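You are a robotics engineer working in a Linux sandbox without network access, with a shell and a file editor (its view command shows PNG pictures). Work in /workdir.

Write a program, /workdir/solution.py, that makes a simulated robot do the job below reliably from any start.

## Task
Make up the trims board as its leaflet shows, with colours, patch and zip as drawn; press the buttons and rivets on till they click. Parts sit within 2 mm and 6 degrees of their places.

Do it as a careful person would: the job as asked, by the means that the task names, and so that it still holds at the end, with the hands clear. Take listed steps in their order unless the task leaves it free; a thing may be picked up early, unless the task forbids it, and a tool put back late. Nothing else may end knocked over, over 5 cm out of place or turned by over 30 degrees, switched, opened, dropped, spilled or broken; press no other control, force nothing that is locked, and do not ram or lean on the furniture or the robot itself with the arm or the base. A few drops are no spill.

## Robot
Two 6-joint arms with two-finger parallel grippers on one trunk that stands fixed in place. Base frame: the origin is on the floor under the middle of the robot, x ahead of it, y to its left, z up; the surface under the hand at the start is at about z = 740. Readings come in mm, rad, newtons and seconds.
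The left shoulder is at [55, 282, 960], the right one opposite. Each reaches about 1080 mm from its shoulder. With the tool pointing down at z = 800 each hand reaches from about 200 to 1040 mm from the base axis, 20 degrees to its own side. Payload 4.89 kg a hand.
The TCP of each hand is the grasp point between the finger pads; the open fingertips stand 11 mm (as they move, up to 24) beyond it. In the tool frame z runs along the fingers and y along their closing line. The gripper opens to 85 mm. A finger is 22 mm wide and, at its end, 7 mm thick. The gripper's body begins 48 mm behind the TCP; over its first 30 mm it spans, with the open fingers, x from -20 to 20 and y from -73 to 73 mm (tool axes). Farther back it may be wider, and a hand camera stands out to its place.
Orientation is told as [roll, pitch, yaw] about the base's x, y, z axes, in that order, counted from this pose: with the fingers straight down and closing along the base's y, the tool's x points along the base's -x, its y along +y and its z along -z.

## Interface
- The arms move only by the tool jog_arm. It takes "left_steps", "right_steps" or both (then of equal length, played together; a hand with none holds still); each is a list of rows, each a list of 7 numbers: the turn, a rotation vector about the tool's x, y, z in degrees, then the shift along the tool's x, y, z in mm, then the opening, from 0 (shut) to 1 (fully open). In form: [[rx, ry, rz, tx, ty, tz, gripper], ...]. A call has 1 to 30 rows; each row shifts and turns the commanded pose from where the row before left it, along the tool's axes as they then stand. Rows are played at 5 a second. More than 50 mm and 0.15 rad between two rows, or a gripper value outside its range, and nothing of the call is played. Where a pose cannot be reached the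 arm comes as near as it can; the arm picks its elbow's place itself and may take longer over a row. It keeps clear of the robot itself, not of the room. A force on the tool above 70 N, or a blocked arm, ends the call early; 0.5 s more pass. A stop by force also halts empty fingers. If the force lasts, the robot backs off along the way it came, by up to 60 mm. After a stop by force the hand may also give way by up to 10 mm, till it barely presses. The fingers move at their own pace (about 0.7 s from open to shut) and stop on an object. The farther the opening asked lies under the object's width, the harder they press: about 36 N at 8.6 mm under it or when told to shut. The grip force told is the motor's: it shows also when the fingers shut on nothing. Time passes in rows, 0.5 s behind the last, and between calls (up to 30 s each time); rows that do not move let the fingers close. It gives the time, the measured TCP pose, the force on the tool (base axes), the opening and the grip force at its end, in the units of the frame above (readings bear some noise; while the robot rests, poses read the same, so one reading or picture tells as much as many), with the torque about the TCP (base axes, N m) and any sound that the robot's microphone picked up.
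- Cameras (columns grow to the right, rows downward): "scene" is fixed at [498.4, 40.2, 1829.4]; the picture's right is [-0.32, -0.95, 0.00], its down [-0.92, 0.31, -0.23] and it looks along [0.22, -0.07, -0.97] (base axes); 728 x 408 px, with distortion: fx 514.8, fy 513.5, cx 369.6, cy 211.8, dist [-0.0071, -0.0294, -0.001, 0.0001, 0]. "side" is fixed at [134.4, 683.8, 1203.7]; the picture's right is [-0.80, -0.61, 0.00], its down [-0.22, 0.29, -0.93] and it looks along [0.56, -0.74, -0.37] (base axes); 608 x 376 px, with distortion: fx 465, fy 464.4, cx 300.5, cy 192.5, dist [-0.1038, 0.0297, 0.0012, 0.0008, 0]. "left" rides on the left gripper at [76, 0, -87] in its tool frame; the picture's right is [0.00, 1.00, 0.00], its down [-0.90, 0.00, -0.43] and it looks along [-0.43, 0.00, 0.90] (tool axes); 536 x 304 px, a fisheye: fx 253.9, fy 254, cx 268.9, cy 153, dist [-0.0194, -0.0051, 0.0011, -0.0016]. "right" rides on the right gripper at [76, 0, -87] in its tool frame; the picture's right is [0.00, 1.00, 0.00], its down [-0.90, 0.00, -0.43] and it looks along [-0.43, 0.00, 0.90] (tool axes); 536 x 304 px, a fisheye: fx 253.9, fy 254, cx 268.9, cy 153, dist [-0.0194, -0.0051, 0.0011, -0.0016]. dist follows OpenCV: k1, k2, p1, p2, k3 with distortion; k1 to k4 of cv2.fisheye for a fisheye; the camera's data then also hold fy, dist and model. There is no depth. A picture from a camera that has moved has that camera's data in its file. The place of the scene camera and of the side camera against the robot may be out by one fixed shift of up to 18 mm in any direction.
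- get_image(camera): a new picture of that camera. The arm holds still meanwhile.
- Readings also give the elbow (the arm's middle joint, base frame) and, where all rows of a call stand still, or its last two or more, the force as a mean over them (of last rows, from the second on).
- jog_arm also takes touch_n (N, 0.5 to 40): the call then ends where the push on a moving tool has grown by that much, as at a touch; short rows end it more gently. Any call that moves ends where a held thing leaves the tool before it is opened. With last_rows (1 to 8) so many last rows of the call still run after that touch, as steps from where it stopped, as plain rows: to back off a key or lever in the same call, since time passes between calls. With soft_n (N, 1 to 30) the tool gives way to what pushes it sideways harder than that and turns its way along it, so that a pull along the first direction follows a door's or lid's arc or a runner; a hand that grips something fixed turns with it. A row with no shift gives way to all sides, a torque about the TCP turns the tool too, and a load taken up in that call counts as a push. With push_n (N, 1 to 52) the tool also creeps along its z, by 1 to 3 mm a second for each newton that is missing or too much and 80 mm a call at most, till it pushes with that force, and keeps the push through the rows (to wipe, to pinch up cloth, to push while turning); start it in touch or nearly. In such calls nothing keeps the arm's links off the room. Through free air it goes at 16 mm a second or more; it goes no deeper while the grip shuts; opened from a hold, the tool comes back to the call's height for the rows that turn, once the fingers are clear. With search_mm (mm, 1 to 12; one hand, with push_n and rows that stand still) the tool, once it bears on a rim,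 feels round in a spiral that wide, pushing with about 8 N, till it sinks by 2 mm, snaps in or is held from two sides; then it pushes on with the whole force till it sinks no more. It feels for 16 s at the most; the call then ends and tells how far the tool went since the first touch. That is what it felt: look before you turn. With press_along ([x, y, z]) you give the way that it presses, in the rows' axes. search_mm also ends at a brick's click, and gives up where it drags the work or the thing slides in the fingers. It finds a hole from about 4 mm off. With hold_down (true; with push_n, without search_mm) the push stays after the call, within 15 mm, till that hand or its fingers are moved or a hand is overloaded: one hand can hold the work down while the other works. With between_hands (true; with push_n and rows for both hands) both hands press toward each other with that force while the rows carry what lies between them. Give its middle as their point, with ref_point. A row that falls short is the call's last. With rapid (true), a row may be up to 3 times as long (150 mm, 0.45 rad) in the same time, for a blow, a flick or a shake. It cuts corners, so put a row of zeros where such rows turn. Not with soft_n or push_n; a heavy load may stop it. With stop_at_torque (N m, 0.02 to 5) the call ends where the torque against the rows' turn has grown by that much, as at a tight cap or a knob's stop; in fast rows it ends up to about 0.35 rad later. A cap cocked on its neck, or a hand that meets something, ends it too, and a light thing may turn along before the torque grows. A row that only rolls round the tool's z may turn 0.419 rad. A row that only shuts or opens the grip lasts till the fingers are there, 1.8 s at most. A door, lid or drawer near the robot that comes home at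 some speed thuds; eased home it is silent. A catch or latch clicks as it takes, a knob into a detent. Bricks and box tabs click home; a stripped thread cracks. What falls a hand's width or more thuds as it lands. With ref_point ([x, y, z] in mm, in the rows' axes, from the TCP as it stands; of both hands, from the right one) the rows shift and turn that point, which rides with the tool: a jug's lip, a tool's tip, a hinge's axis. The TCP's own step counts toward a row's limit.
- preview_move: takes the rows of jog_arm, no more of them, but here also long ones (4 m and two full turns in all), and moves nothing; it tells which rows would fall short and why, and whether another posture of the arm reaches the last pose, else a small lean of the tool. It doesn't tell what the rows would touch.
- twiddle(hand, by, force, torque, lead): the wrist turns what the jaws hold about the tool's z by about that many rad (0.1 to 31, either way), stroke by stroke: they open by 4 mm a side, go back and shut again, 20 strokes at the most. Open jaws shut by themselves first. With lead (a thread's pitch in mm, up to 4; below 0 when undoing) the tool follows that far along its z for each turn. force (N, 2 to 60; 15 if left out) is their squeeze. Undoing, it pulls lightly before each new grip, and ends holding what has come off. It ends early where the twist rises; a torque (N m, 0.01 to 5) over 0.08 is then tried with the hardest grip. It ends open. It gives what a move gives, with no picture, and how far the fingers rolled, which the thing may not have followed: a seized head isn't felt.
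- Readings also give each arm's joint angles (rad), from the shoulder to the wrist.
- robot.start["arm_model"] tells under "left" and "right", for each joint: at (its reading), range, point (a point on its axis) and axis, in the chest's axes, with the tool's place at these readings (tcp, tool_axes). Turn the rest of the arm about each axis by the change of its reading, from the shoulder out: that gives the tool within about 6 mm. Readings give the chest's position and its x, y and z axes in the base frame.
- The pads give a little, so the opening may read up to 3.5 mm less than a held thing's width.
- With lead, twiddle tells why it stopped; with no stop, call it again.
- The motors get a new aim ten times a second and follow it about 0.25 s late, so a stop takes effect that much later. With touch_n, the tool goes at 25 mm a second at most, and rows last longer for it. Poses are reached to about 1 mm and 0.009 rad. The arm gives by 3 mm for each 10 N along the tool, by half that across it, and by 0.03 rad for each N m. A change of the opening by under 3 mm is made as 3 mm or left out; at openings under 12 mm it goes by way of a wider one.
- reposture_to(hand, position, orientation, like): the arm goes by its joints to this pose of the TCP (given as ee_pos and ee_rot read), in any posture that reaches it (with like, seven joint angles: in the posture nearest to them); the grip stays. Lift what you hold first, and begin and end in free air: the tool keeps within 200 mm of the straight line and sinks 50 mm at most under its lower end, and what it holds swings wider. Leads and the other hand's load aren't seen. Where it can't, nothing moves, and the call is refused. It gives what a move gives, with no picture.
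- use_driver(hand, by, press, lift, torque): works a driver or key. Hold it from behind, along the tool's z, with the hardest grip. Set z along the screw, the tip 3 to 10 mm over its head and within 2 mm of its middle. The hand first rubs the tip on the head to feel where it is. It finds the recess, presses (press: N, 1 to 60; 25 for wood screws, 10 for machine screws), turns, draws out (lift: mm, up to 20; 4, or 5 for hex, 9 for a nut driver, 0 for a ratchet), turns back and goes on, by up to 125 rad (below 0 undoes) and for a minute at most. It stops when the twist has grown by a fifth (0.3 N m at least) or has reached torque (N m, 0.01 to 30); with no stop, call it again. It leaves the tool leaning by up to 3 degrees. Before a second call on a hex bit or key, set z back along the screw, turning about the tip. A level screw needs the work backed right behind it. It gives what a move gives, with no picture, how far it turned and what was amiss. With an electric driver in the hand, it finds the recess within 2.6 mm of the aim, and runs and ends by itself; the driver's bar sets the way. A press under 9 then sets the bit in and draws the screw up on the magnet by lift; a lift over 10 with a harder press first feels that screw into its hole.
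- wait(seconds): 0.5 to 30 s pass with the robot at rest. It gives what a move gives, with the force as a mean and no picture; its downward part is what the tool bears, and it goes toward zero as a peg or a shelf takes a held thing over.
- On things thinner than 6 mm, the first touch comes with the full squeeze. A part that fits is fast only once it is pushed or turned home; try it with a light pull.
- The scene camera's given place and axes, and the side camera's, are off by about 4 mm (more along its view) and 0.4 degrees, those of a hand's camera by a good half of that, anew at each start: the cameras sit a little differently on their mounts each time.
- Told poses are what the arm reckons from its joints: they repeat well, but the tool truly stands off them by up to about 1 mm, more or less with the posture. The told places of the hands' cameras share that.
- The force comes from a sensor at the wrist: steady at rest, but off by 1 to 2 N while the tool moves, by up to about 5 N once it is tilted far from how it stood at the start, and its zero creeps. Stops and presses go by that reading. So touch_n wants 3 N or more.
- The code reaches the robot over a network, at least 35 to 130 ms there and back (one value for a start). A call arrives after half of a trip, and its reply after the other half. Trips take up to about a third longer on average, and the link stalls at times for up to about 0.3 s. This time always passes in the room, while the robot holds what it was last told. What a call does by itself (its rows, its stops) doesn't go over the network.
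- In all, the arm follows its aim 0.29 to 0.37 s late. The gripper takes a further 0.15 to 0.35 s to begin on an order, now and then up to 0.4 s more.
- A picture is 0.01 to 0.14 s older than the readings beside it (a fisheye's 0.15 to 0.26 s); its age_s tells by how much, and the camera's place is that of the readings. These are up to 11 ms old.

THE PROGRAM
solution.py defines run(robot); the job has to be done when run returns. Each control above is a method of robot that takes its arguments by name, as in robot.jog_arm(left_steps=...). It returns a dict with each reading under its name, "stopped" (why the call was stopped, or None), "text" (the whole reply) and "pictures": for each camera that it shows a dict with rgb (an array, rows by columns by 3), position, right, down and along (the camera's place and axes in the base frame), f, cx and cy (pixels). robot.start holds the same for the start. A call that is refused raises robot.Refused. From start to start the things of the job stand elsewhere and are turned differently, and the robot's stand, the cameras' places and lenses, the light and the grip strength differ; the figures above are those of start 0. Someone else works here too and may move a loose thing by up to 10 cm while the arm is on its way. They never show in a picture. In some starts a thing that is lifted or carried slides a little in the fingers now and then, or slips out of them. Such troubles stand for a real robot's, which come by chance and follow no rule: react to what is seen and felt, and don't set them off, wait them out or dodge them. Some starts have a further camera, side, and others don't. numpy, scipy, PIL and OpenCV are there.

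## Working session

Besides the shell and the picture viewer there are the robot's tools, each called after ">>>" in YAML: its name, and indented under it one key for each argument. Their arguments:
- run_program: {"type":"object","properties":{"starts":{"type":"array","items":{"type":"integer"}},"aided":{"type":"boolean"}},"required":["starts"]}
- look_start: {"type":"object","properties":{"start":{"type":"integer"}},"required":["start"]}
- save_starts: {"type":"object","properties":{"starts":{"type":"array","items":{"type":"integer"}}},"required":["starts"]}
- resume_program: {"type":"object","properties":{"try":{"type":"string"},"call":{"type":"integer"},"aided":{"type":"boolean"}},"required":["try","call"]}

Start 0 reads:
t: 0.0
left_ee_pos: [559.5, 268.3, 1029.7]
left_ee_rot: [-0.002, 0.0, 0.0]
left_wrist_force: [0.0, 0.0, 0.0]
left_moment: [0.0, 0.0, 0.0]
left_finger_gap: 85.1
left_grip_force: 0.1
left_joint angles: [0.035, 0.068, 0.0, 1.794, 1.862, 1.569, 0.035]
left_elbow: [87.7, 412.1, 1383.9]
right_ee_pos: [500.2, -253.0, 1052.1]
right_ee_rot: [0.0, 0.0, 0.0]
right_wrist_force: [0.0, 0.0, 0.0]
right_moment: [0.0, 0.0, 0.0]
right_finger_gap: 85.1
right_grip_force: 0.0
right_joint angles: [0.073, -0.072, 0.0, 1.873, 1.803, 1.571, 0.073]
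right_elbow: [29.0, -414.9, 1384.0]
chest position: [0.1, 0.1, 959.9]
chest axes: [[1.0, -0.0002, 0.0], [0.0002, 1.0, 0.0], [0.0, 0.0, 1.0]]
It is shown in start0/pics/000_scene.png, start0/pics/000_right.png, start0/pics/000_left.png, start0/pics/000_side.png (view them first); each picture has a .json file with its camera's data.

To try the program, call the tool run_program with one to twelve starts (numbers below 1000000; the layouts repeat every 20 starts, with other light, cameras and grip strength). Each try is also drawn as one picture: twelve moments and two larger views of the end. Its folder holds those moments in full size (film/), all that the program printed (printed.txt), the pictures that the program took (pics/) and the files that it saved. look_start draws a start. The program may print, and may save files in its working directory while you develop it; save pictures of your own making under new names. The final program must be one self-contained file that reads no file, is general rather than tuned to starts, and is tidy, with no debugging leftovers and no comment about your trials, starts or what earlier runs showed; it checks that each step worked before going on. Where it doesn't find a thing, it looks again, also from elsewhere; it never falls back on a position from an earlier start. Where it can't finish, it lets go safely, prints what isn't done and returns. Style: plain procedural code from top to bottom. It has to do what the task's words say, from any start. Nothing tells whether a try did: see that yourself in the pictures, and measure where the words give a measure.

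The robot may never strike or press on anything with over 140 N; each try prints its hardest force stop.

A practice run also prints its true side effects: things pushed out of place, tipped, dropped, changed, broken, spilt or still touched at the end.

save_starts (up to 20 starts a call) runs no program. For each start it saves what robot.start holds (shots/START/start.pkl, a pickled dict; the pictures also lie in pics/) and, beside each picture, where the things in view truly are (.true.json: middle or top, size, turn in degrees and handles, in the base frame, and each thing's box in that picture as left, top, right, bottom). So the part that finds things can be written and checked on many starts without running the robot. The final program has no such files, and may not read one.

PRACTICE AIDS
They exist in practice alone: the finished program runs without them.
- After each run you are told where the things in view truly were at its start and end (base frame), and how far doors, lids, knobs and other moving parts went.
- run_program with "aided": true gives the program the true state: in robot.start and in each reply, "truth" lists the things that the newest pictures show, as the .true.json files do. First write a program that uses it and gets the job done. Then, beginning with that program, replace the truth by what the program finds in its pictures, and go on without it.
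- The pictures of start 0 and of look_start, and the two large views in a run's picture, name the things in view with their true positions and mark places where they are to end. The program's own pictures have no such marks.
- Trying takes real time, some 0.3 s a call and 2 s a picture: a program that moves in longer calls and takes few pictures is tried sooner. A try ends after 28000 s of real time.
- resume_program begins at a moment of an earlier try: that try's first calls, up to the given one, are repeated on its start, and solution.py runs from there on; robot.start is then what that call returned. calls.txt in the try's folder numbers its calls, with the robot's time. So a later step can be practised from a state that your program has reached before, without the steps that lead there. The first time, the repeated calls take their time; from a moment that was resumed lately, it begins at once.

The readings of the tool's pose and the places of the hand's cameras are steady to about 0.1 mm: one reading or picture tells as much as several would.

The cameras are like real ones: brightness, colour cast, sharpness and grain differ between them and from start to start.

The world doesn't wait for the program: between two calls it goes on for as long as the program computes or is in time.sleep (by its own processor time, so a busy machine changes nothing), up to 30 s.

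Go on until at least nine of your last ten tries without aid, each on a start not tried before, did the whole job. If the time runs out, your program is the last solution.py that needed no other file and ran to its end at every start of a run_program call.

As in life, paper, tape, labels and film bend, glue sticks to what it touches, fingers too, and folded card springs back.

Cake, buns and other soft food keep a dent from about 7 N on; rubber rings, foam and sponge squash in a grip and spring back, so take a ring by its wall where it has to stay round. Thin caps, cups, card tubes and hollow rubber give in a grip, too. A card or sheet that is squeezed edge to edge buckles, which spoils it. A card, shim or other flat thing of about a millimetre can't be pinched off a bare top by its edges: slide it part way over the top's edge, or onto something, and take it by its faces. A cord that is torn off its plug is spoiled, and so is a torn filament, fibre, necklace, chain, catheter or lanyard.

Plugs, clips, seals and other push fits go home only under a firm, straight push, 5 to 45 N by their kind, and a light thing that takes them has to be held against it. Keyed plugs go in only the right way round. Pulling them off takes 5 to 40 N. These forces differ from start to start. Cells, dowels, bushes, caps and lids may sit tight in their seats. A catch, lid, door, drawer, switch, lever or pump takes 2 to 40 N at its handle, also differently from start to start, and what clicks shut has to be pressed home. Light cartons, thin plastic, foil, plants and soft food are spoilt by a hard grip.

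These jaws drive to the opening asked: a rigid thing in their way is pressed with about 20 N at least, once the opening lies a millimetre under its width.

```bash
cd /workdir; ls -laR . | head -50; cat start0/pics/*.json; nproc; free -g; python3 -c "import cv2, scipy, numpy; print(cv2.__version__, scipy.__version__, numpy.__version__)"
```

```text
.:
total 16
drwxr-xr-x  4 agent agent 4096 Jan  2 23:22 .
drwxr-xr-x 22 root  root  4096 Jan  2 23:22 ..
drwxr-xr-x  2 agent agent 4096 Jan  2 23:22 pics
drwxr-xr-x  3 agent agent 4096 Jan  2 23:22 start0

./pics:
total 8
drwxr-xr-x 2 agent agent 4096 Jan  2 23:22 .
drwxr-xr-x 4 agent agent 4096 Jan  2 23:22 ..

./start0:
total 12
drwxr-xr-x 3 agent agent 4096 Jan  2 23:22 .
drwxr-xr-x 4 agent agent 4096 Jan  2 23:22 ..
drwxr-xr-x 2 agent agent 4096 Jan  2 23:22 pics

./start0/pics:
total 1300
drwxr-xr-x 2 agent agent   4096 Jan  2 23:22 .
drwxr-xr-x 3 agent agent   4096 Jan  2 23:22 ..
-rw-r--r-- 1 agent agent    273 Jan  1  1970 000_left.json
-rw-r--r-- 1 agent agent 246646 Jan  1  1970 000_left.png
-rw-r--r-- 1 agent agent    270 Jan  1  1970 000_right.json
-rw-r--r-- 1 agent agent 225459 Jan  1  1970 000_right.png
-rw-r--r-- 1 agent agent    274 Jan  1  1970 000_scene.json
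-rw-r--r-- 1 agent agent 492049 Jan  1  1970 000_scene.png
-rw-r--r-- 1 agent agent    275 Jan  1  1970 000_side.json
-rw-r--r-- 1 agent agent 330315 Jan  1  1970 000_side.png
{"position": [483.8, 267.3, 1115.1], "right": [-0.0001, 1.0, -0.0015], "down": [0.9027, 0.0007, 0.4303], "along": [0.4303, -0.0013, -0.9027], "f": 253.9, "cx": 268.9, "cy": 153.0, "fy": 254.0, "dist": [-0.0194, -0.0051, 0.0011, -0.0016], "model": "fisheye", "age_s": 0.202}{"position": [425.7, -252.8, 1140.4], "right": [0.0007, 1.0, 0.0], "down": [0.9028, -0.0007, 0.4299], "along": [0.4299, -0.0003, -0.9028], "f": 253.9, "cx": 268.9, "cy": 153.0, "fy": 254.0, "dist": [-0.0194, -0.0051, 0.0011, -0.0016], "model": "fisheye", "age_s": 0.209}{"position": [498.4, 40.2, 1829.4], "right": [-0.3182, -0.948, 0.0], "down": [-0.9216, 0.3093, -0.2345], "along": [0.2223, -0.0746, -0.9721], "f": 514.8, "cx": 369.6, "cy": 211.8, "fy": 513.5, "dist": [-0.0071, -0.0294, -0.001, 0.0001, 0], "model": "radial", "age_s": 0.081}{"position": [134.4, 683.8, 1203.7], "right": [-0.7954, -0.6061, 0.0], "down": [-0.2238, 0.2937, -0.9293], "along": [0.5633, -0.7392, -0.3692], "f": 465.0, "cx": 300.5, "cy": 192.5, "fy": 464.4, "dist": [-0.1038, 0.0297, 0.0012, 0.0008, 0], "model": "radial", "age_s": 0.077}2
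               total        used        free      shared  buff/cache   available
Mem:               3           0           3           0           0           3
Swap:              0           0           0
4.12.0 1.16.1 2.3.5
```

View /workdir/start0/pics/000_scene.png

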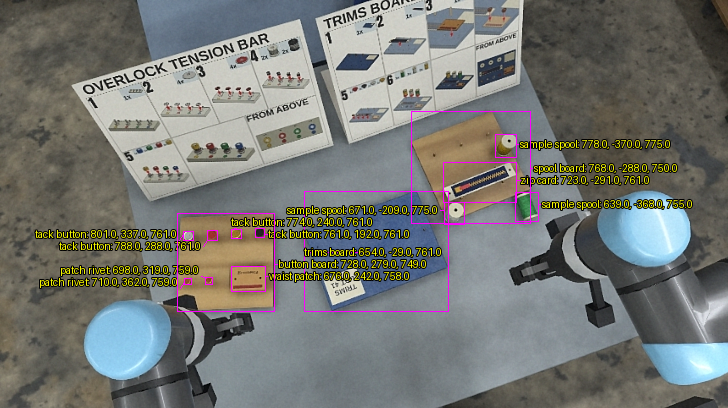

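View /workdir/start0/pics/000_right.png

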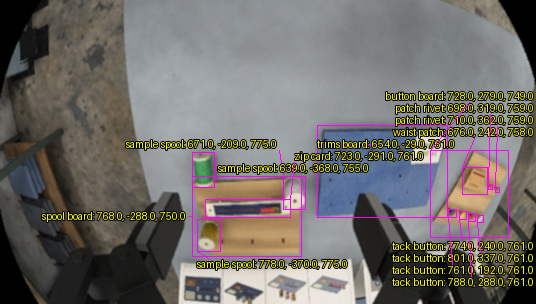

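View /workdir/start0/pics/000_left.png

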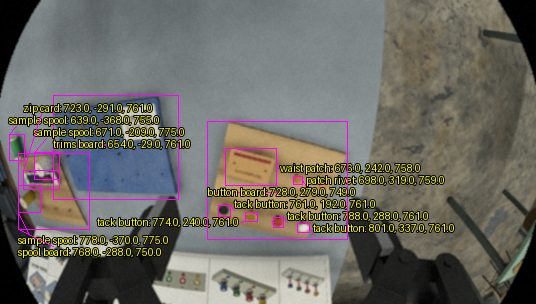

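View /workdir/start0/pics/000_side.png

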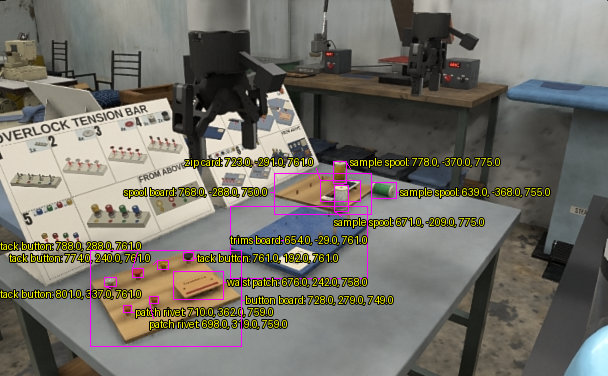

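>>> save_starts:
  starts: [0,1,2,3,4,5,6,7,8,9,10,11,12,13,14,15,16,17,18,19]

```text
shots/0: start.pkl, pics/000_scene.true.json, pics/000_right.true.json, pics/000_left.true.json, pics/000_side.true.json
shots/1: start.pkl, pics/000_scene.true.json, pics/000_right.true.json, pics/000_left.true.json, pics/000_side.true.json
shots/2: start.pkl, pics/000_scene.true.json, pics/000_right.true.json, pics/000_left.true.json, pics/000_side.true.json
shots/3: start.pkl, pics/000_scene.true.json, pics/000_right.true.json, pics/000_left.true.json, pics/000_side.true.json
shots/4: start.pkl, pics/000_scene.true.json, pics/000_right.true.json, pics/000_left.true.json, pics/000_side.true.json
shots/5: start.pkl, pics/000_scene.true.json, pics/000_right.true.json, pics/000_left.true.json, pics/000_side.true.json
shots/6: start.pkl, pics/000_scene.true.json, pics/000_right.true.json, pics/000_left.true.json, pics/000_side.true.json
shots/7: start.pkl, pics/000_scene.true.json, pics/000_right.true.json, pics/000_left.true.json, pics/000_side.true.json
shots/8: start.pkl, pics/000_scene.true.json, pics/000_right.true.json, pics/000_left.true.json, pics/000_side.true.json
shots/9: start.pkl, pics/000_scene.true.json, pics/000_right.true.json, pics/000_left.true.json, pics/000_side.true.json
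shots/10: start.pkl, pics/000_scene.true.json, pics/000_right.true.json, pics/000_left.true.json, pics/000_side.true.json
shots/11: start.pkl, pics/000_scene.true.json, pics/000_right.true.json, pics/000_left.true.json, pics/000_side.true.json
shots/12: start.pkl, pics/000_scene.true.json, pics/000_right.true.json, pics/000_left.true.json, pics/000_side.true.json
shots/13: start.pkl, pics/000_scene.true.json, pics/000_right.true.json, pics/000_left.true.json, pics/000_side.true.json
shots/14: start.pkl, pics/000_scene.true.json, pics/000_right.true.json, pics/000_left.true.json, pics/000_side.true.json
shots/15: start.pkl, pics/000_scene.true.json, pics/000_right.true.json, pics/000_left.true.json, pics/000_side.true.json
shots/16: start.pkl, pics/000_scene.true.json, pics/000_right.true.json, pics/000_left.true.json, pics/000_side.true.json
shots/17: start.pkl, pics/000_scene.true.json, pics/000_right.true.json, pics/000_left.true.json, pics/000_side.true.json
shots/18: start.pkl, pics/000_scene.true.json, pics/000_right.true.json, pics/000_left.true.json, pics/000_side.true.json
shots/19: start.pkl, pics/000_scene.true.json, pics/000_right.true.json, pics/000_left.true.json, pics/000_side.true.json
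```

```bash
cd /workdir; ls -R shots/0; cat shots/0/pics/000_scene.true.json; python3 -c "
import pickle
d=pickle.load(open('shots/0/start.pkl','rb'))
for k,v in d.items():
    if k=='pictures':
        for c,p in v.items(): print(c,{a:(b if a!='rgb' else b.shape) for a,b in p.items()})
    else: print(k,v)
"
```

```text
shots/0:
pics
start.pkl

shots/0/pics:
000_left.json
000_left.png
000_left.true.json
000_right.json
000_right.png
000_right.true.json
000_scene.json
000_scene.png
000_scene.true.json
000_side.json
000_side.png
000_side.true.json
{"time_s": 0.0, "things": [{"name": "trims board", "centre": [654.0, -29.0, 761.0], "size": [260.0, 180.0, 42.0], "yaw": 92.0, "tilt": 0, "foot_top_z": [740.0, 782.0], "box": [304, 191, 448, 311]}, {"name": "sample spool", "centre": [778.0, -370.0, 775.0], "size": [32.0, 30.0, 55.0], "yaw": 149.0, "tilt": 0, "foot_top_z": [748.0, 803.0], "box": [495, 134, 516, 157]}, {"name": "sample spool", "centre": [671.0, -209.0, 775.0], "size": [32.0, 30.0, 55.0], "yaw": 98.0, "tilt": 0, "foot_top_z": [748.0, 803.0], "box": [444, 202, 464, 224]}, {"name": "sample spool", "centre": [639.0, -368.0, 755.0], "size": [32.0, 30.0, 55.0], "yaw": 90.0, "tilt": 90, "foot_top_z": [733.0, 777.0], "box": [515, 192, 538, 221]}, {"name": "waist patch", "centre": [676.0, 242.0, 758.0], "size": [72.0, 50.0, 3.0], "yaw": -106.0, "tilt": 0, "foot_top_z": [757.0, 760.0], "box": [231, 266, 265, 291]}, {"name": "zip card", "centre": [723.0, -291.0, 761.0], "size": [160.0, 32.0, 9.0], "yaw": -86.0, "tilt": 0, "foot_top_z": [757.0, 766.0], "box": [443, 162, 516, 202]}, {"name": "tack button", "centre": [774.0, 240.0, 761.0], "size": [20.0, 20.0, 10.0], "yaw": -106.0, "tilt": 0, "foot_top_z": [756.0, 766.0], "box": [231, 229, 241, 238]}, {"name": "tack button", "centre":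 [801.0, 337.0, 761.0], "size": [20.0, 20.0, 10.0], "yaw": -106.0, "tilt": 0, "foot_top_z": [756.0, 766.0], "box": [183, 231, 193, 240]}, {"name": "tack button", "centre": [761.0, 192.0, 761.0], "size": [20.0, 20.0, 10.0], "yaw": -106.0, "tilt": 0, "foot_top_z": [756.0, 766.0], "box": [255, 228, 264, 237]}, {"name": "tack button", "centre": [788.0, 288.0, 761.0], "size": [20.0, 20.0, 10.0], "yaw": -106.0, "tilt": 0, "foot_top_z": [756.0, 766.0], "box": [207, 230, 217, 240]}, {"name": "patch rivet", "centre": [710.0, 362.0, 759.0], "size": [14.0, 14.0, 7.0], "yaw": -106.0, "tilt": 0, "foot_top_z": [756.0, 763.0], "box": [184, 278, 191, 284]}, {"name": "patch rivet", "centre": [698.0, 319.0, 759.0], "size": [14.0, 14.0, 7.0], "yaw": -106.0, "tilt": 0, "foot_top_z": [756.0, 763.0], "box": [205, 277, 212, 284]}, {"name": "button board", "centre": [728.0, 279.0, 749.0], "size": [200.0, 200.0, 19.0], "yaw": -106.0, "tilt": 0, "foot_top_z": [740.0, 759.0], "box": [177, 213, 274, 311]}, {"name": "spool board", "centre": [768.0, -288.0, 750.0], "size": [200.0, 200.0, 20.0], "yaw": -86.0, "tilt": 0, "foot_top_z": [740.0, 760.0], "box": [411, 111, 530, 223]}]}stopped None
text t: 0.0
left_ee_pos: [559.5, 268.3, 1029.7]
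left_ee_rot: [-0.002, 0.0, 0.0]
left_wrist_force: [0.0, 0.0, 0.0]
left_moment: [0.0, 0.0, 0.0]
left_finger_gap: 85.1
left_grip_force: 0.1
left_joint angles: [0.035, 0.068, 0.0, 1.794, 1.862, 1.569, 0.035]
left_elbow: [87.7, 412.1, 1383.9]
right_ee_pos: [500.2, -253.0, 1052.1]
right_ee_rot: [0.0, 0.0, 0.0]
right_wrist_force: [0.0, 0.0, 0.0]
right_moment: [0.0, 0.0, 0.0]
right_finger_gap: 85.1
right_grip_force: 0.0
right_joint angles: [0.073, -0.072, 0.0, 1.873, 1.803, 1.571, 0.073]
right_elbow: [29.0, -414.9, 1384.0]
chest position: [0.1, 0.1, 959.9]
chest axes: [[1.0, -0.0002, 0.0], [0.0002, 1.0, 0.0], [0.0, 0.0, 1.0]]
t 0.0
left_ee_pos [559.5, 268.3, 1029.7]
left_ee_rot [-0.002, 0.0, 0.0]
left_wrist_force [0.0, 0.0, 0.0]
left_moment [0.0, 0.0, 0.0]
left_finger_gap 85.1
left_grip_force 0.1
left_joint angles [0.035, 0.068, 0.0, 1.794, 1.862, 1.569, 0.035]
left_elbow [87.7, 412.1, 1383.9]
right_ee_pos [500.2, -253.0, 1052.1]
right_ee_rot [0.0, 0.0, 0.0]
right_wrist_force [0.0, 0.0, 0.0]
right_moment [0.0, 0.0, 0.0]
right_finger_gap 85.1
right_grip_force 0.0
right_joint angles [0.073, -0.072, 0.0, 1.873, 1.803, 1.571, 0.073]
right_elbow [29.0, -414.9, 1384.0]
chest position [0.1, 0.1, 959.9]
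chest axes [[1.0, -0.0002, 0.0], [0.0002, 1.0, 0.0], [0.0, 0.0, 1.0]]
scene {'position': array([ 498.4,   40.2, 1829.4]), 'right': array([-0.3182, -0.948 ,  0.    ]), 'down': array([-0.9216,  0.3093, -0.2345]), 'along': array([ 0.2223, -0.0746, -0.9721]), 'f': 514.8, 'cx': 369.6, 'cy': 211.8, 'fy': 513.5, 'dist': array([-0.0071, -0.0294, -0.001 ,  0.0001,  0.    ]), 'model': 'radial', 'age_s': 0.081, 'rgb': (408, 728, 3)}
right {'position': array([ 425.7, -252.8, 1140.4]), 'right': array([7.e-04, 1.e+00, 0.e+00]), 'down': array([ 9.028e-01, -7.000e-04,  4.299e-01]), 'along': array([ 4.299e-01, -3.000e-04, -9.028e-01]), 'f': 253.9, 'cx': 268.9, 'cy': 153.0, 'fy': 254.0, 'dist': array([-0.0194, -0.0051,  0.0011, -0.0016]), 'model': 'fisheye', 'age_s': 0.209, 'rgb': (304, 536, 3)}
left {'position': array([ 483.8,  267.3, 1115.1]), 'right': array([-1.0e-04,  1.0e+00, -1.5e-03]), 'down': array([9.027e-01, 7.000e-04, 4.303e-01]), 'along': array([ 0.4303, -0.0013, -0.9027]), 'f': 253.9, 'cx': 268.9, 'cy': 153.0, 'fy': 254.0, 'dist': array([-0.0194, -0.0051,  0.0011, -0.0016]), 'model': 'fisheye', 'age_s': 0.202, 'rgb': (304, 536, 3)}
side {'position': array([ 134.4,  683.8, 1203.7]), 'right': array([-0.7954, -0.6061,  0.    ]), 'down': array([-0.2238,  0.2937, -0.9293]), 'along': array([ 0.5633, -0.7392, -0.3692]), 'f': 465.0, 'cx': 300.5, 'cy': 192.5, 'fy': 464.4, 'dist': array([-0.1038,  0.0297,  0.0012,  0.0008,  0.    ]), 'model': 'radial', 'age_s': 0.077, 'rgb': (376, 608, 3)}
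arm_model {'left': {'at': [0.03456, 0.06737, 0.0, 1.7942, 1.86174, 1.5694, 0.03543], 'range': [[-2.96706, 2.96706], [-1.65806, 1.95477], [0.0, 0.0], [0.03491, 2.86234], [-1.15192, 4.76475], [-2.96706, 2.96706], [-3.05433, 3.05433]], 'point': [[60.0, 420.0, 0.0], [55.2, 282.1, 0.0], [55.2, 282.1, 0.0], [88.3, 412.0, 424.0], [463.7, 399.0, 311.7], [459.3, 272.1, 311.7], [559.2, 268.5, 211.7]], 'axis': [[0.0, 0.0, -1.0], [0.0345, 0.9994, 0.0], [0.0, 0.0, 0.0], [0.0345, 0.9994, 0.0], [-0.0345, -0.9994, 0.0], [0.9994, -0.0345, 0.0003], [-0.0002, 0.0014, 1.0]], 'slides': [False, False, False, False, False, False, False], 'tcp': [559.3, 268.3, 69.6], 'tool_axes': [[-1.0, -0.0008, -0.0002], [-0.0008, 1.0, -0.0014], [0.0002, -0.0014, -1.0]]}, 'right': {'at': [0.074, -0.07121, 0.0, 1.87326, 1.80205, 1.5708, 0.074], 'range': [[-2.96706, 2.96706], [-1.65806, 1.95477], [0.0, 0.0], [0.03491, 2.86234], [-1.15192, 4.76475], [-2.96706, 2.96706], [-3.05433, 3.05433]], 'point': [[60.0, -420.0, 0.0], [49.8, -282.4, 0.0], [49.8, -282.4, 0.0], [29.3, -415.3, 423.9], [409.9, -387.1, 334.1], [400.5, -260.4, 334.1], [500.2, -253.0, 234.1]], 'axis': [[0.0, 0.0, 1.0], [-0.0739, 0.9973, 0.0], [0.0, 0.0, 0.0], [-0.0739, 0.9973, 0.0], [0.0739, -0.9973, 0.0], [-0.9973, -0.0739, -0.0002], [0.0002, 0.0, -1.0]], 'slides': [False, False, False, False, False, False, False], 'tcp': [500.2, -253.0, 92.1], 'tool_axes': [[-1.0, 0.0, -0.0002], [0.0, 1.0, 0.0], [0.0002, 0.0, -1.0]]}}
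```

```bash
cd /workdir; mkdir -p v; python3 -c "
import pickle,cv2,numpy as np
ims=[]
for s in range(20):
    d=pickle.load(open(f'shots/{s}/start.pkl','rb'))
    print(s,{c:(p['rgb'].shape,round(p['f'])) for c,p in d['pictures'].items()},d['pictures']['scene']['position'],d['chest position'])
    im=d['pictures']['scene']['rgb'][:,:,::-1].copy()
    im=cv2.resize(im,(728,408))
    cv2.putText(im,str(s),(5,25),0,1,(0,255,255),2)
    ims.append(im)
for k in range(4):
    g=ims[k*6:k*6+6]
    while len(g)<6:g.append(np.zeros_like(ims[0]))
    cv2.imwrite(f'v/sc{k}.png',np.vstack([np.hstack(g[i:i+2]) for i in (0,2,4)]))
"
```

```text
0 {'scene': ((408, 728, 3), 515), 'right': ((304, 536, 3), 254), 'left': ((304, 536, 3), 254), 'side': ((376, 608, 3), 465)} [ 498.4   40.2 1829.4] [0.1, 0.1, 959.9]
1 {'scene': ((408, 728, 3), 563), 'right': ((304, 536, 3), 254), 'left': ((304, 536, 3), 254), 'side': ((376, 608, 3), 392)} [ 585.4 -269.4 1795.4] [-0.1, 0.1, 960.1]
2 {'scene': ((408, 728, 3), 482), 'right': ((304, 536, 3), 254), 'left': ((304, 536, 3), 254), 'side': ((376, 608, 3), 422)} [ 504.5 -659.4 1398.9] [0.3, -0.1, 959.8]
3 {'scene': ((408, 728, 3), 563), 'right': ((304, 536, 3), 254), 'left': ((304, 536, 3), 254), 'side': ((376, 608, 3), 464)} [ 216.5 -685.1 1447.2] [-0.0, 0.0, 960.1]
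4 {'scene': ((408, 728, 3), 485), 'right': ((304, 536, 3), 254), 'left': ((304, 536, 3), 254), 'side': ((376, 608, 3), 465)} [1270.7  434.7 1461.5] [0.0, 0.0, 960.0]
5 {'scene': ((408, 728, 3), 532), 'right': ((304, 536, 3), 254), 'left': ((304, 536, 3), 254), 'side': ((376, 608, 3), 464)} [ 680.8 -141.5 1808. ] [-0.1, 0.1, 960.0]
6 {'scene': ((408, 728, 3), 464), 'right': ((304, 536, 3), 254), 'left': ((304, 536, 3), 254), 'side': ((376, 608, 3), 465)} [1237.2  472.3 1546.6] [-0.2, -0.1, 960.0]
7 {'scene': ((408, 728, 3), 563), 'right': ((304, 536, 3), 254), 'left': ((304, 536, 3), 254), 'side': ((376, 608, 3), 422)} [ 167.1  558.  1129.4] [0.1, 0.0, 960.0]
8 {'scene': ((408, 728, 3), 563), 'right': ((304, 536, 3), 254), 'left': ((304, 536, 3), 254), 'side': ((376, 608, 3), 465)} [ 176.1 -694.2 1363.4] [-0.1, 0.1, 959.9]
9 {'scene': ((408, 728, 3), 487), 'right': ((304, 536, 3), 254), 'left': ((304, 536, 3), 254), 'side': ((376, 608, 3), 465)} [1127.5  246.4 1653.8] [-0.1, -0.0, 959.9]
10 {'scene': ((408, 728, 3), 563), 'right': ((304, 536, 3), 254), 'left': ((304, 536, 3), 254), 'side': ((376, 608, 3), 408)} [  76.1  596.2 1370.1] [0.2, -0.0, 960.1]
11 {'scene': ((408, 728, 3), 563), 'right': ((304, 536, 3), 254), 'left': ((304, 536, 3), 254), 'side': ((376, 608, 3), 458)} [1201.1  -23.  1626.1] [-0.3, -0.0, 959.9]
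12 {'scene': ((408, 728, 3), 549), 'right': ((304, 536, 3), 254), 'left': ((304, 536, 3), 254), 'side': ((376, 608, 3), 427)} [1303.3  234.7 1573. ] [0.0, -0.1, 959.9]
13 {'scene': ((408, 728, 3), 563), 'right': ((304, 536, 3), 254), 'left': ((304, 536, 3), 254), 'side': ((376, 608, 3), 421)} [1058.7  603.6 1915. ] [0.0, 0.1, 960.0]
14 {'scene': ((408, 728, 3), 563), 'right': ((304, 536, 3), 254), 'left': ((304, 536, 3), 254), 'side': ((376, 608, 3), 452)} [1213.8  486.  1879.1] [-0.0, -0.2, 960.1]
15 {'scene': ((408, 728, 3), 563), 'right': ((304, 536, 3), 254), 'left': ((304, 536, 3), 254), 'side': ((376, 608, 3), 440)} [ 226.1 -657.9 1438.7] [-0.1, -0.2, 960.0]
16 {'scene': ((408, 728, 3), 526), 'right': ((304, 536, 3), 254), 'left': ((304, 536, 3), 254), 'side': ((376, 608, 3), 465)} [1195.9  286.4 1551.7] [0.0, -0.1, 960.2]
17 {'scene': ((408, 728, 3), 548), 'right': ((304, 536, 3), 254), 'left': ((304, 536, 3), 254), 'side': ((376, 608, 3), 465)} [ 402.5 -642.3 1449.3] [0.0, 0.1, 959.9]
18 {'scene': ((408, 728, 3), 563), 'right': ((304, 536, 3), 254), 'left': ((304, 536, 3), 254), 'side': ((376, 608, 3), 465)} [1208.3   68.6 1578.3] [-0.0, 0.1, 960.1]
19 {'scene': ((408, 728, 3), 560), 'right': ((304, 536, 3), 254), 'left': ((304, 536, 3), 254), 'side': ((376, 608, 3), 465)} [1208.2 -475.9 1948.7] [0.1, 0.1, 960.1]
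```

View /workdir/v/sc0.png

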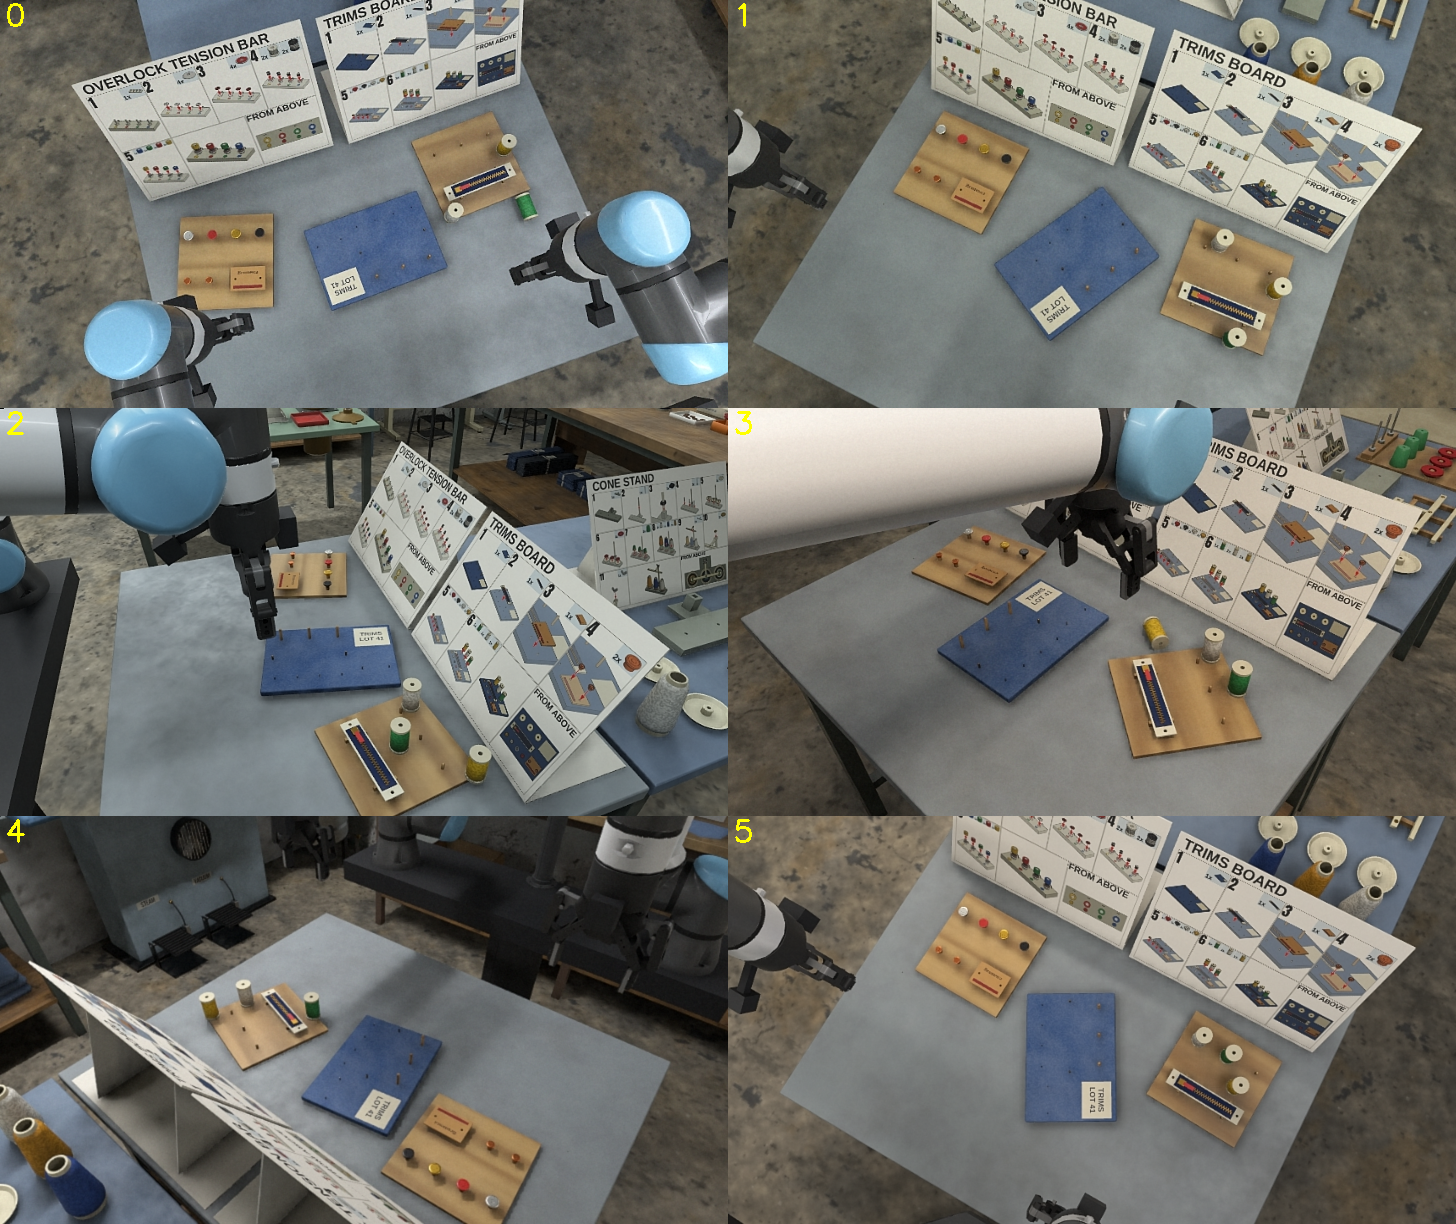

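View /workdir/v/sc1.png

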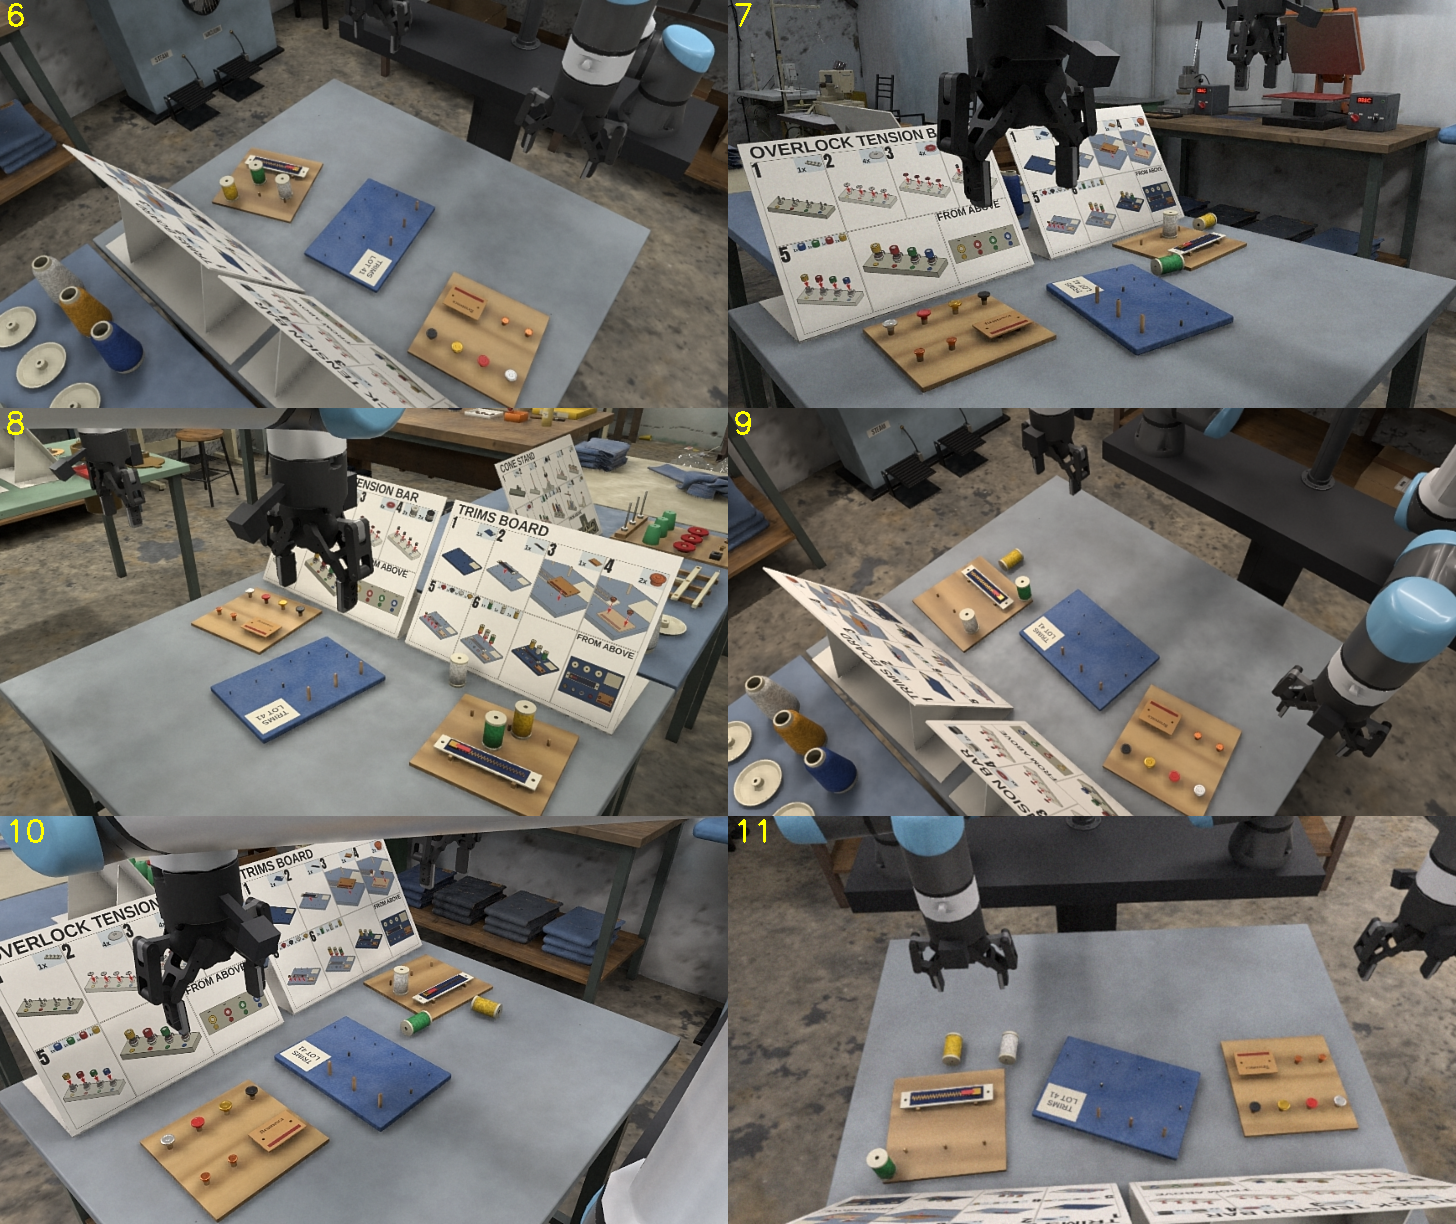

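View /workdir/v/sc2.png

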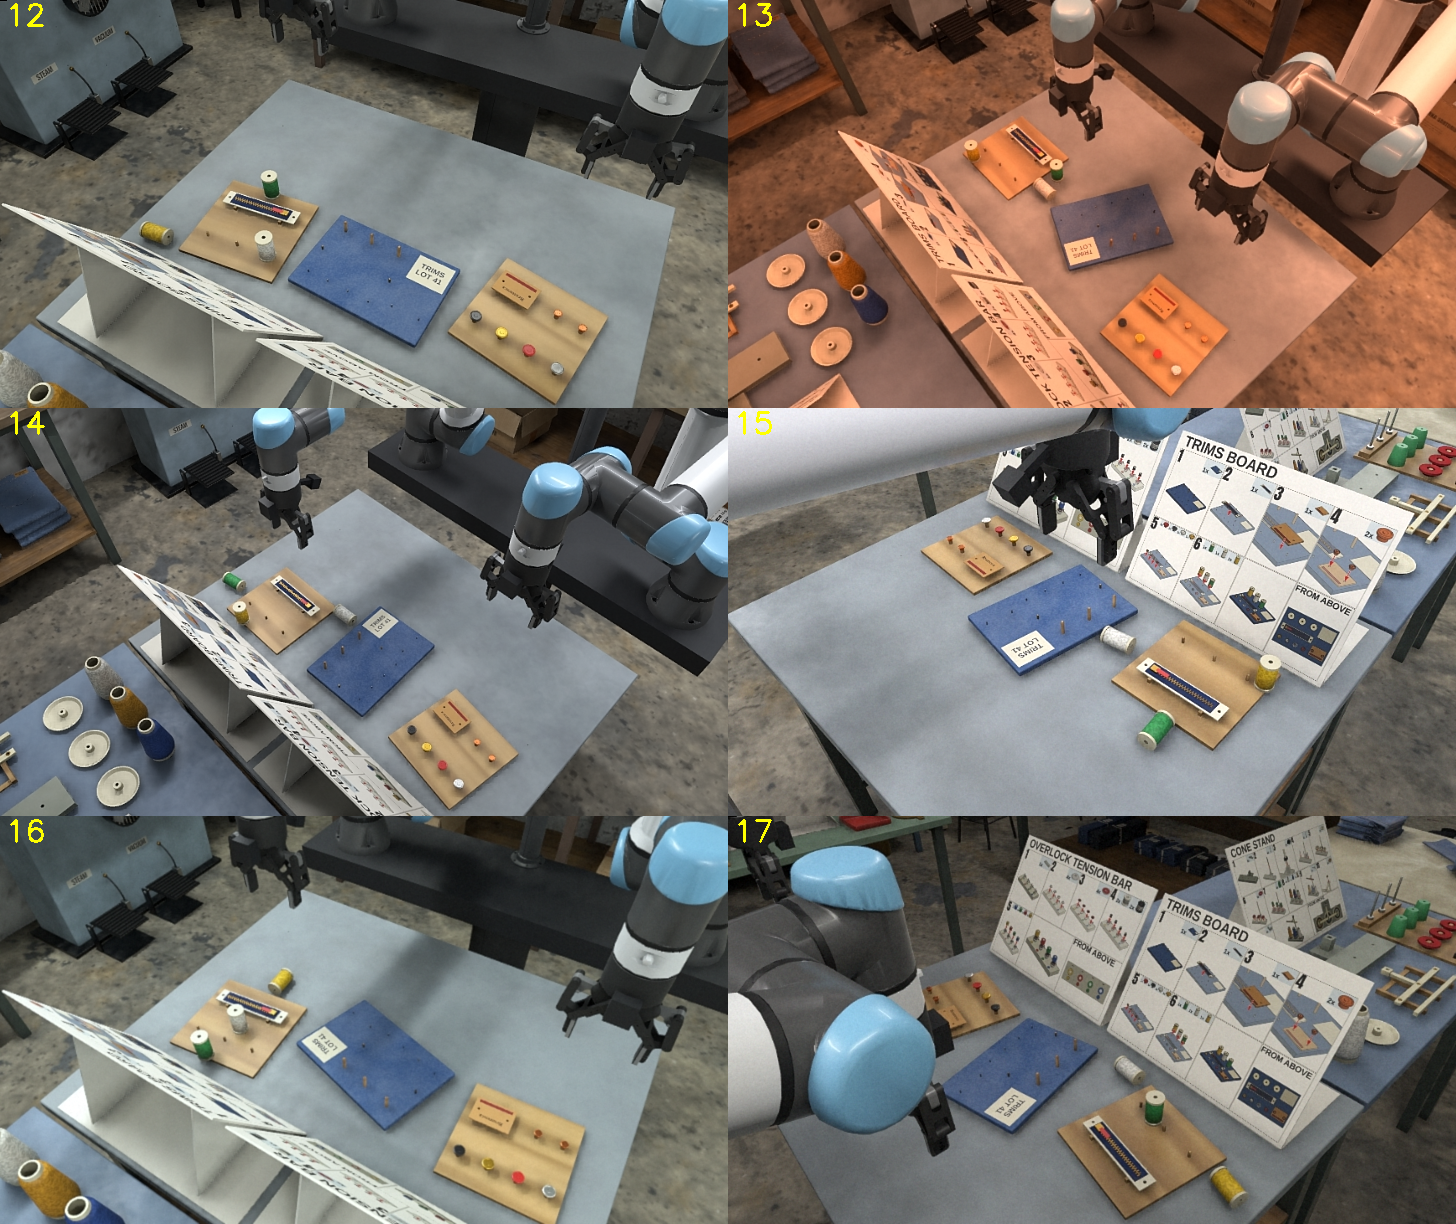

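```bash
cd /workdir; cat > truth.py <<'E'
import json,glob
def things(s):
    out={}
    for f in glob.glob(f'/workdir/shots/{s}/pics/*.true.json'):
        for t in json.load(open(f))['things']:
            out[(t['name'],tuple(t['centre']))]=t
    return [out[k] for k in sorted(out)]
if __name__=='__main__':
    for s in range(20):
        T=things(s)
        print(s, ' | '.join(f"{t['name'].split()[0][:5]} {int(t['centre'][0])},{int(t['centre'][1])},{int(t['centre'][2])} y{int(t['yaw'])}"+(f" T{t['tilt']}" if t['tilt'] else '') for t in T if t['name'] not in('tack button','patch rivet')), sum(t['name']=='tack button' for t in T), sum(t['name']=='patch rivet' for t in T))
E
python3 truth.py; python3 -c "
from truth import *
print(set((t['name'],tuple(t['size'])) for s in range(20) for t in things(s)))"
```

```text
0 butto 728,279,749 y-106 | sampl 639,-368,755 y90 T90 | sampl 671,-209,775 y98 | sampl 778,-370,775 y149 | spool 768,-288,750 y-86 | trims 654,-29,761 y92 | waist 676,242,758 y-106 | zip 723,-291,761 y-86 4 2
1 butto 872,156,749 y-91 | sampl 782,-450,775 y46 | sampl 899,-493,775 y139 | sampl 941,-368,775 y141 | spool 877,-411,750 y-88 | trims 800,-133,761 y152 | waist 831,107,758 y-91 | zip 832,-412,761 y-88 4 2
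2 butto 706,372,749 y-107 | sampl 720,-200,775 y107 | sampl 773,-125,775 y150 | sampl 810,-290,775 y129 | spool 710,-204,750 y-82 | tensi 954,295,873 y-90 | trims 674,48,761 y-14 | waist 653,336,758 y-107 | zip 665,-210,761 y-82 4 2
3 butto 778,142,749 y-79 | sampl 829,-449,775 y122 | sampl 843,-272,755 y-34 T90 | sampl 864,-375,775 y53 | spool 759,-387,750 y-128 | trims 690,-95,761 y3 | waist 749,85,758 y-79 | zip 723,-359,761 y-128 4 2
4 butto 822,281,749 y-86 | sampl 719,-161,775 y58 | sampl 781,-308,775 y-167 | sampl 859,-335,775 y-160 | spool 798,-230,750 y-106 | trims 757,44,761 y11 | waist 785,229,758 y-86 | zip 755,-217,761 y-106 4 2
5 butto 859,239,749 y-92 | sampl 862,-345,775 y-91 | sampl 911,-307,775 y-93 | sampl 914,-242,775 y-93 | spool 861,-304,750 y-93 | trims 760,-32,761 y-151 | waist 817,190,758 y-92 | zip 816,-302,761 y-93 4 2
6 butto 819,381,749 y-82 | sampl 800,-153,775 y-55 | sampl 807,-235,775 y-115 | sampl 884,-246,775 y4 | spool 794,-217,750 y-69 | trims 755,71,761 y7 | waist 786,326,758 y-82 | zip 752,-233,761 y-69 4 2
7 butto 821,185,749 y-94 | sampl 760,-218,755 y166 T90 | sampl 865,-492,755 y4 T90 | sampl 871,-369,775 y-176 | spool 830,-350,750 y-90 | trims 708,-64,761 y-13 | waist 778,138,758 y-94 | zip 785,-350,761 y-90 4 2
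8 butto 827,167,749 y-83 | sampl 809,-422,775 y111 | sampl 861,-444,775 y104 | sampl 918,-287,767 y48 | spool 806,-432,750 y-83 | trims 721,-77,761 y171 | waist 793,113,758 y-83 | zip 762,-438,761 y-83 4 2
9 butto 759,140,749 y-80 | sampl 635,-443,755 y88 T90 | sampl 689,-338,775 y107 | sampl 831,-362,775 y-93 | spool 777,-424,750 y-93 | tensi 1004,95,873 y-90 | trims 693,-138,761 y-95 | waist 729,83,758 y-80 | zip 732,-421,761 y-93 4 2
10 butto 620,295,749 y-91 | sampl 535,-265,755 y95 T90 | sampl 605,-124,755 y173 T90 | sampl 708,-203,775 y-111 | spool 686,-271,750 y-96 | trims 598,40,761 y-2 | trims 911,-208,873 y-90 | waist 579,246,758 y-91 | zip 641,-266,761 y-96 4 2
11 butto 685,337,749 y-89 | sampl 583,-273,755 y-90 T90 | sampl 586,-167,755 y-94 T90 | sampl 820,-356,775 y-162 | spool 732,-268,750 y-87 | tensi 954,245,873 y-90 | trims 693,31,761 y-112 | trims 954,-195,873 y-90 | waist 646,287,758 y-89 | zip 687,-271,761 y-87 4 2
12 butto 771,262,749 y-101 | sampl 726,-296,775 y83 | sampl 861,-214,775 y-84 | sampl 921,-430,755 y6 T90 | spool 818,-284,750 y-84 | trims 806,-17,761 y87 | waist 722,221,758 y-101 | zip 773,-289,761 y-84 4 2
13 butto 650,354,749 y-84 | sampl 569,-129,767 y-25 | sampl 623,-111,755 y3 T90 | sampl 701,-313,775 y164 | spool 613,-252,750 y-88 | tensi 904,295,873 y-90 | trims 562,75,761 y-23 | trims 909,-149,873 y-91 | waist 615,300,758 y-84 | zip 568,-253,761 y-88 4 2
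14 butto 713,251,749 y-98 | sampl 636,-165,755 y-178 T90 | sampl 766,-450,755 y9 T90 | sampl 824,-338,775 y175 | spool 730,-300,750 y-90 | trims 677,-30,761 y-178 | trims 954,-245,873 y-90 | waist 666,207,758 y-98 | zip 685,-300,761 y-90 4 2
15 butto 773,187,749 y-94 | sampl 645,-371,755 y-85 T90 | sampl 752,-203,755 y-172 T90 | sampl 838,-441,775 y135 | spool 780,-350,750 y-90 | trims 727,-65,761 y170 | waist 730,139,758 y-94 | zip 735,-350,761 y-90 4 2
16 butto 702,276,749 y-87 | sampl 587,-302,755 y-85 T90 | sampl 733,-292,775 y-50 | sampl 820,-305,775 y18 | spool 724,-302,750 y-85 | tensi 954,195,873 y-90 | trims 660,-22,761 y-107 | trims 954,-245,873 y-90 | waist 665,224,758 y-87 | zip 679,-306,761 y-85 4 2
17 butto 826,296,749 y-100 | sampl 879,-396,755 y165 T90 | sampl 898,-223,775 y131 | sampl 949,-112,755 y-4 T90 | spool 844,-244,750 y-99 | trims 803,32,761 y-166 | waist 778,254,758 y-100 | zip 799,-237,761 y-99 4 2
18 butto 671,206,749 y-97 | sampl 591,-364,755 y96 T90 | sampl 770,-460,775 y76 | sampl 772,-223,755 y-175 T90 | spool 726,-368,750 y-87 | trims 649,-64,761 y-99 | trims 954,-314,873 y-90 | waist 625,161,758 y-97 | zip 682,-370,761 y-87 4 2
19 butto 683,266,749 y-71 | sampl 585,-232,755 y-95 T90 | sampl 586,-351,755 y-86 T90 | sampl 781,-305,775 y-93 | spool 731,-303,750 y-93 | tensi 954,195,873 y-90 | trims 670,-35,761 y87 | waist 661,206,758 y-71 | zip 686,-300,761 y-93 4 2
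{('zip card', (160.0, 32.0, 9.0)), ('waist patch', (72.0, 50.0, 3.0)), ('sample spool', (32.0, 30.0, 55.0)), ('tension bar leaflet', (420.0, 193.0, 265.0)), ('spool board', (200.0, 200.0, 20.0)), ('trims board', (260.0, 180.0, 42.0)), ('button board', (200.0, 200.0, 19.0)), ('trims board leaflet', (420.0, 193.0, 265.0)), ('patch rivet', (14.0, 14.0, 7.0)), ('tack button', (20.0, 20.0, 10.0))}
```

```bash
cd /workdir; python3 -c "
import pickle,cv2,numpy as np
ims=[]
for s,(x,y) in [(1,(395,20)),(5,(395,5)),(8,(395,90)),(15,(390,20)),(17,(370,75)),(3,(395,20))]:
    d=pickle.load(open(f'shots/{s}/start.pkl','rb'))
    im=d['pictures']['scene']['rgb'][y:y+260,x:x+310,::-1].copy()
    im=cv2.resize(im,None,fx=2.5,fy=2.5,interpolation=cv2.INTER_CUBIC)
    ims.append(im)
cv2.imwrite('v/a.png',np.vstack([np.hstack(ims[i:i+2]) for i in (0,2)]))
"
```

```text
(no output)
```

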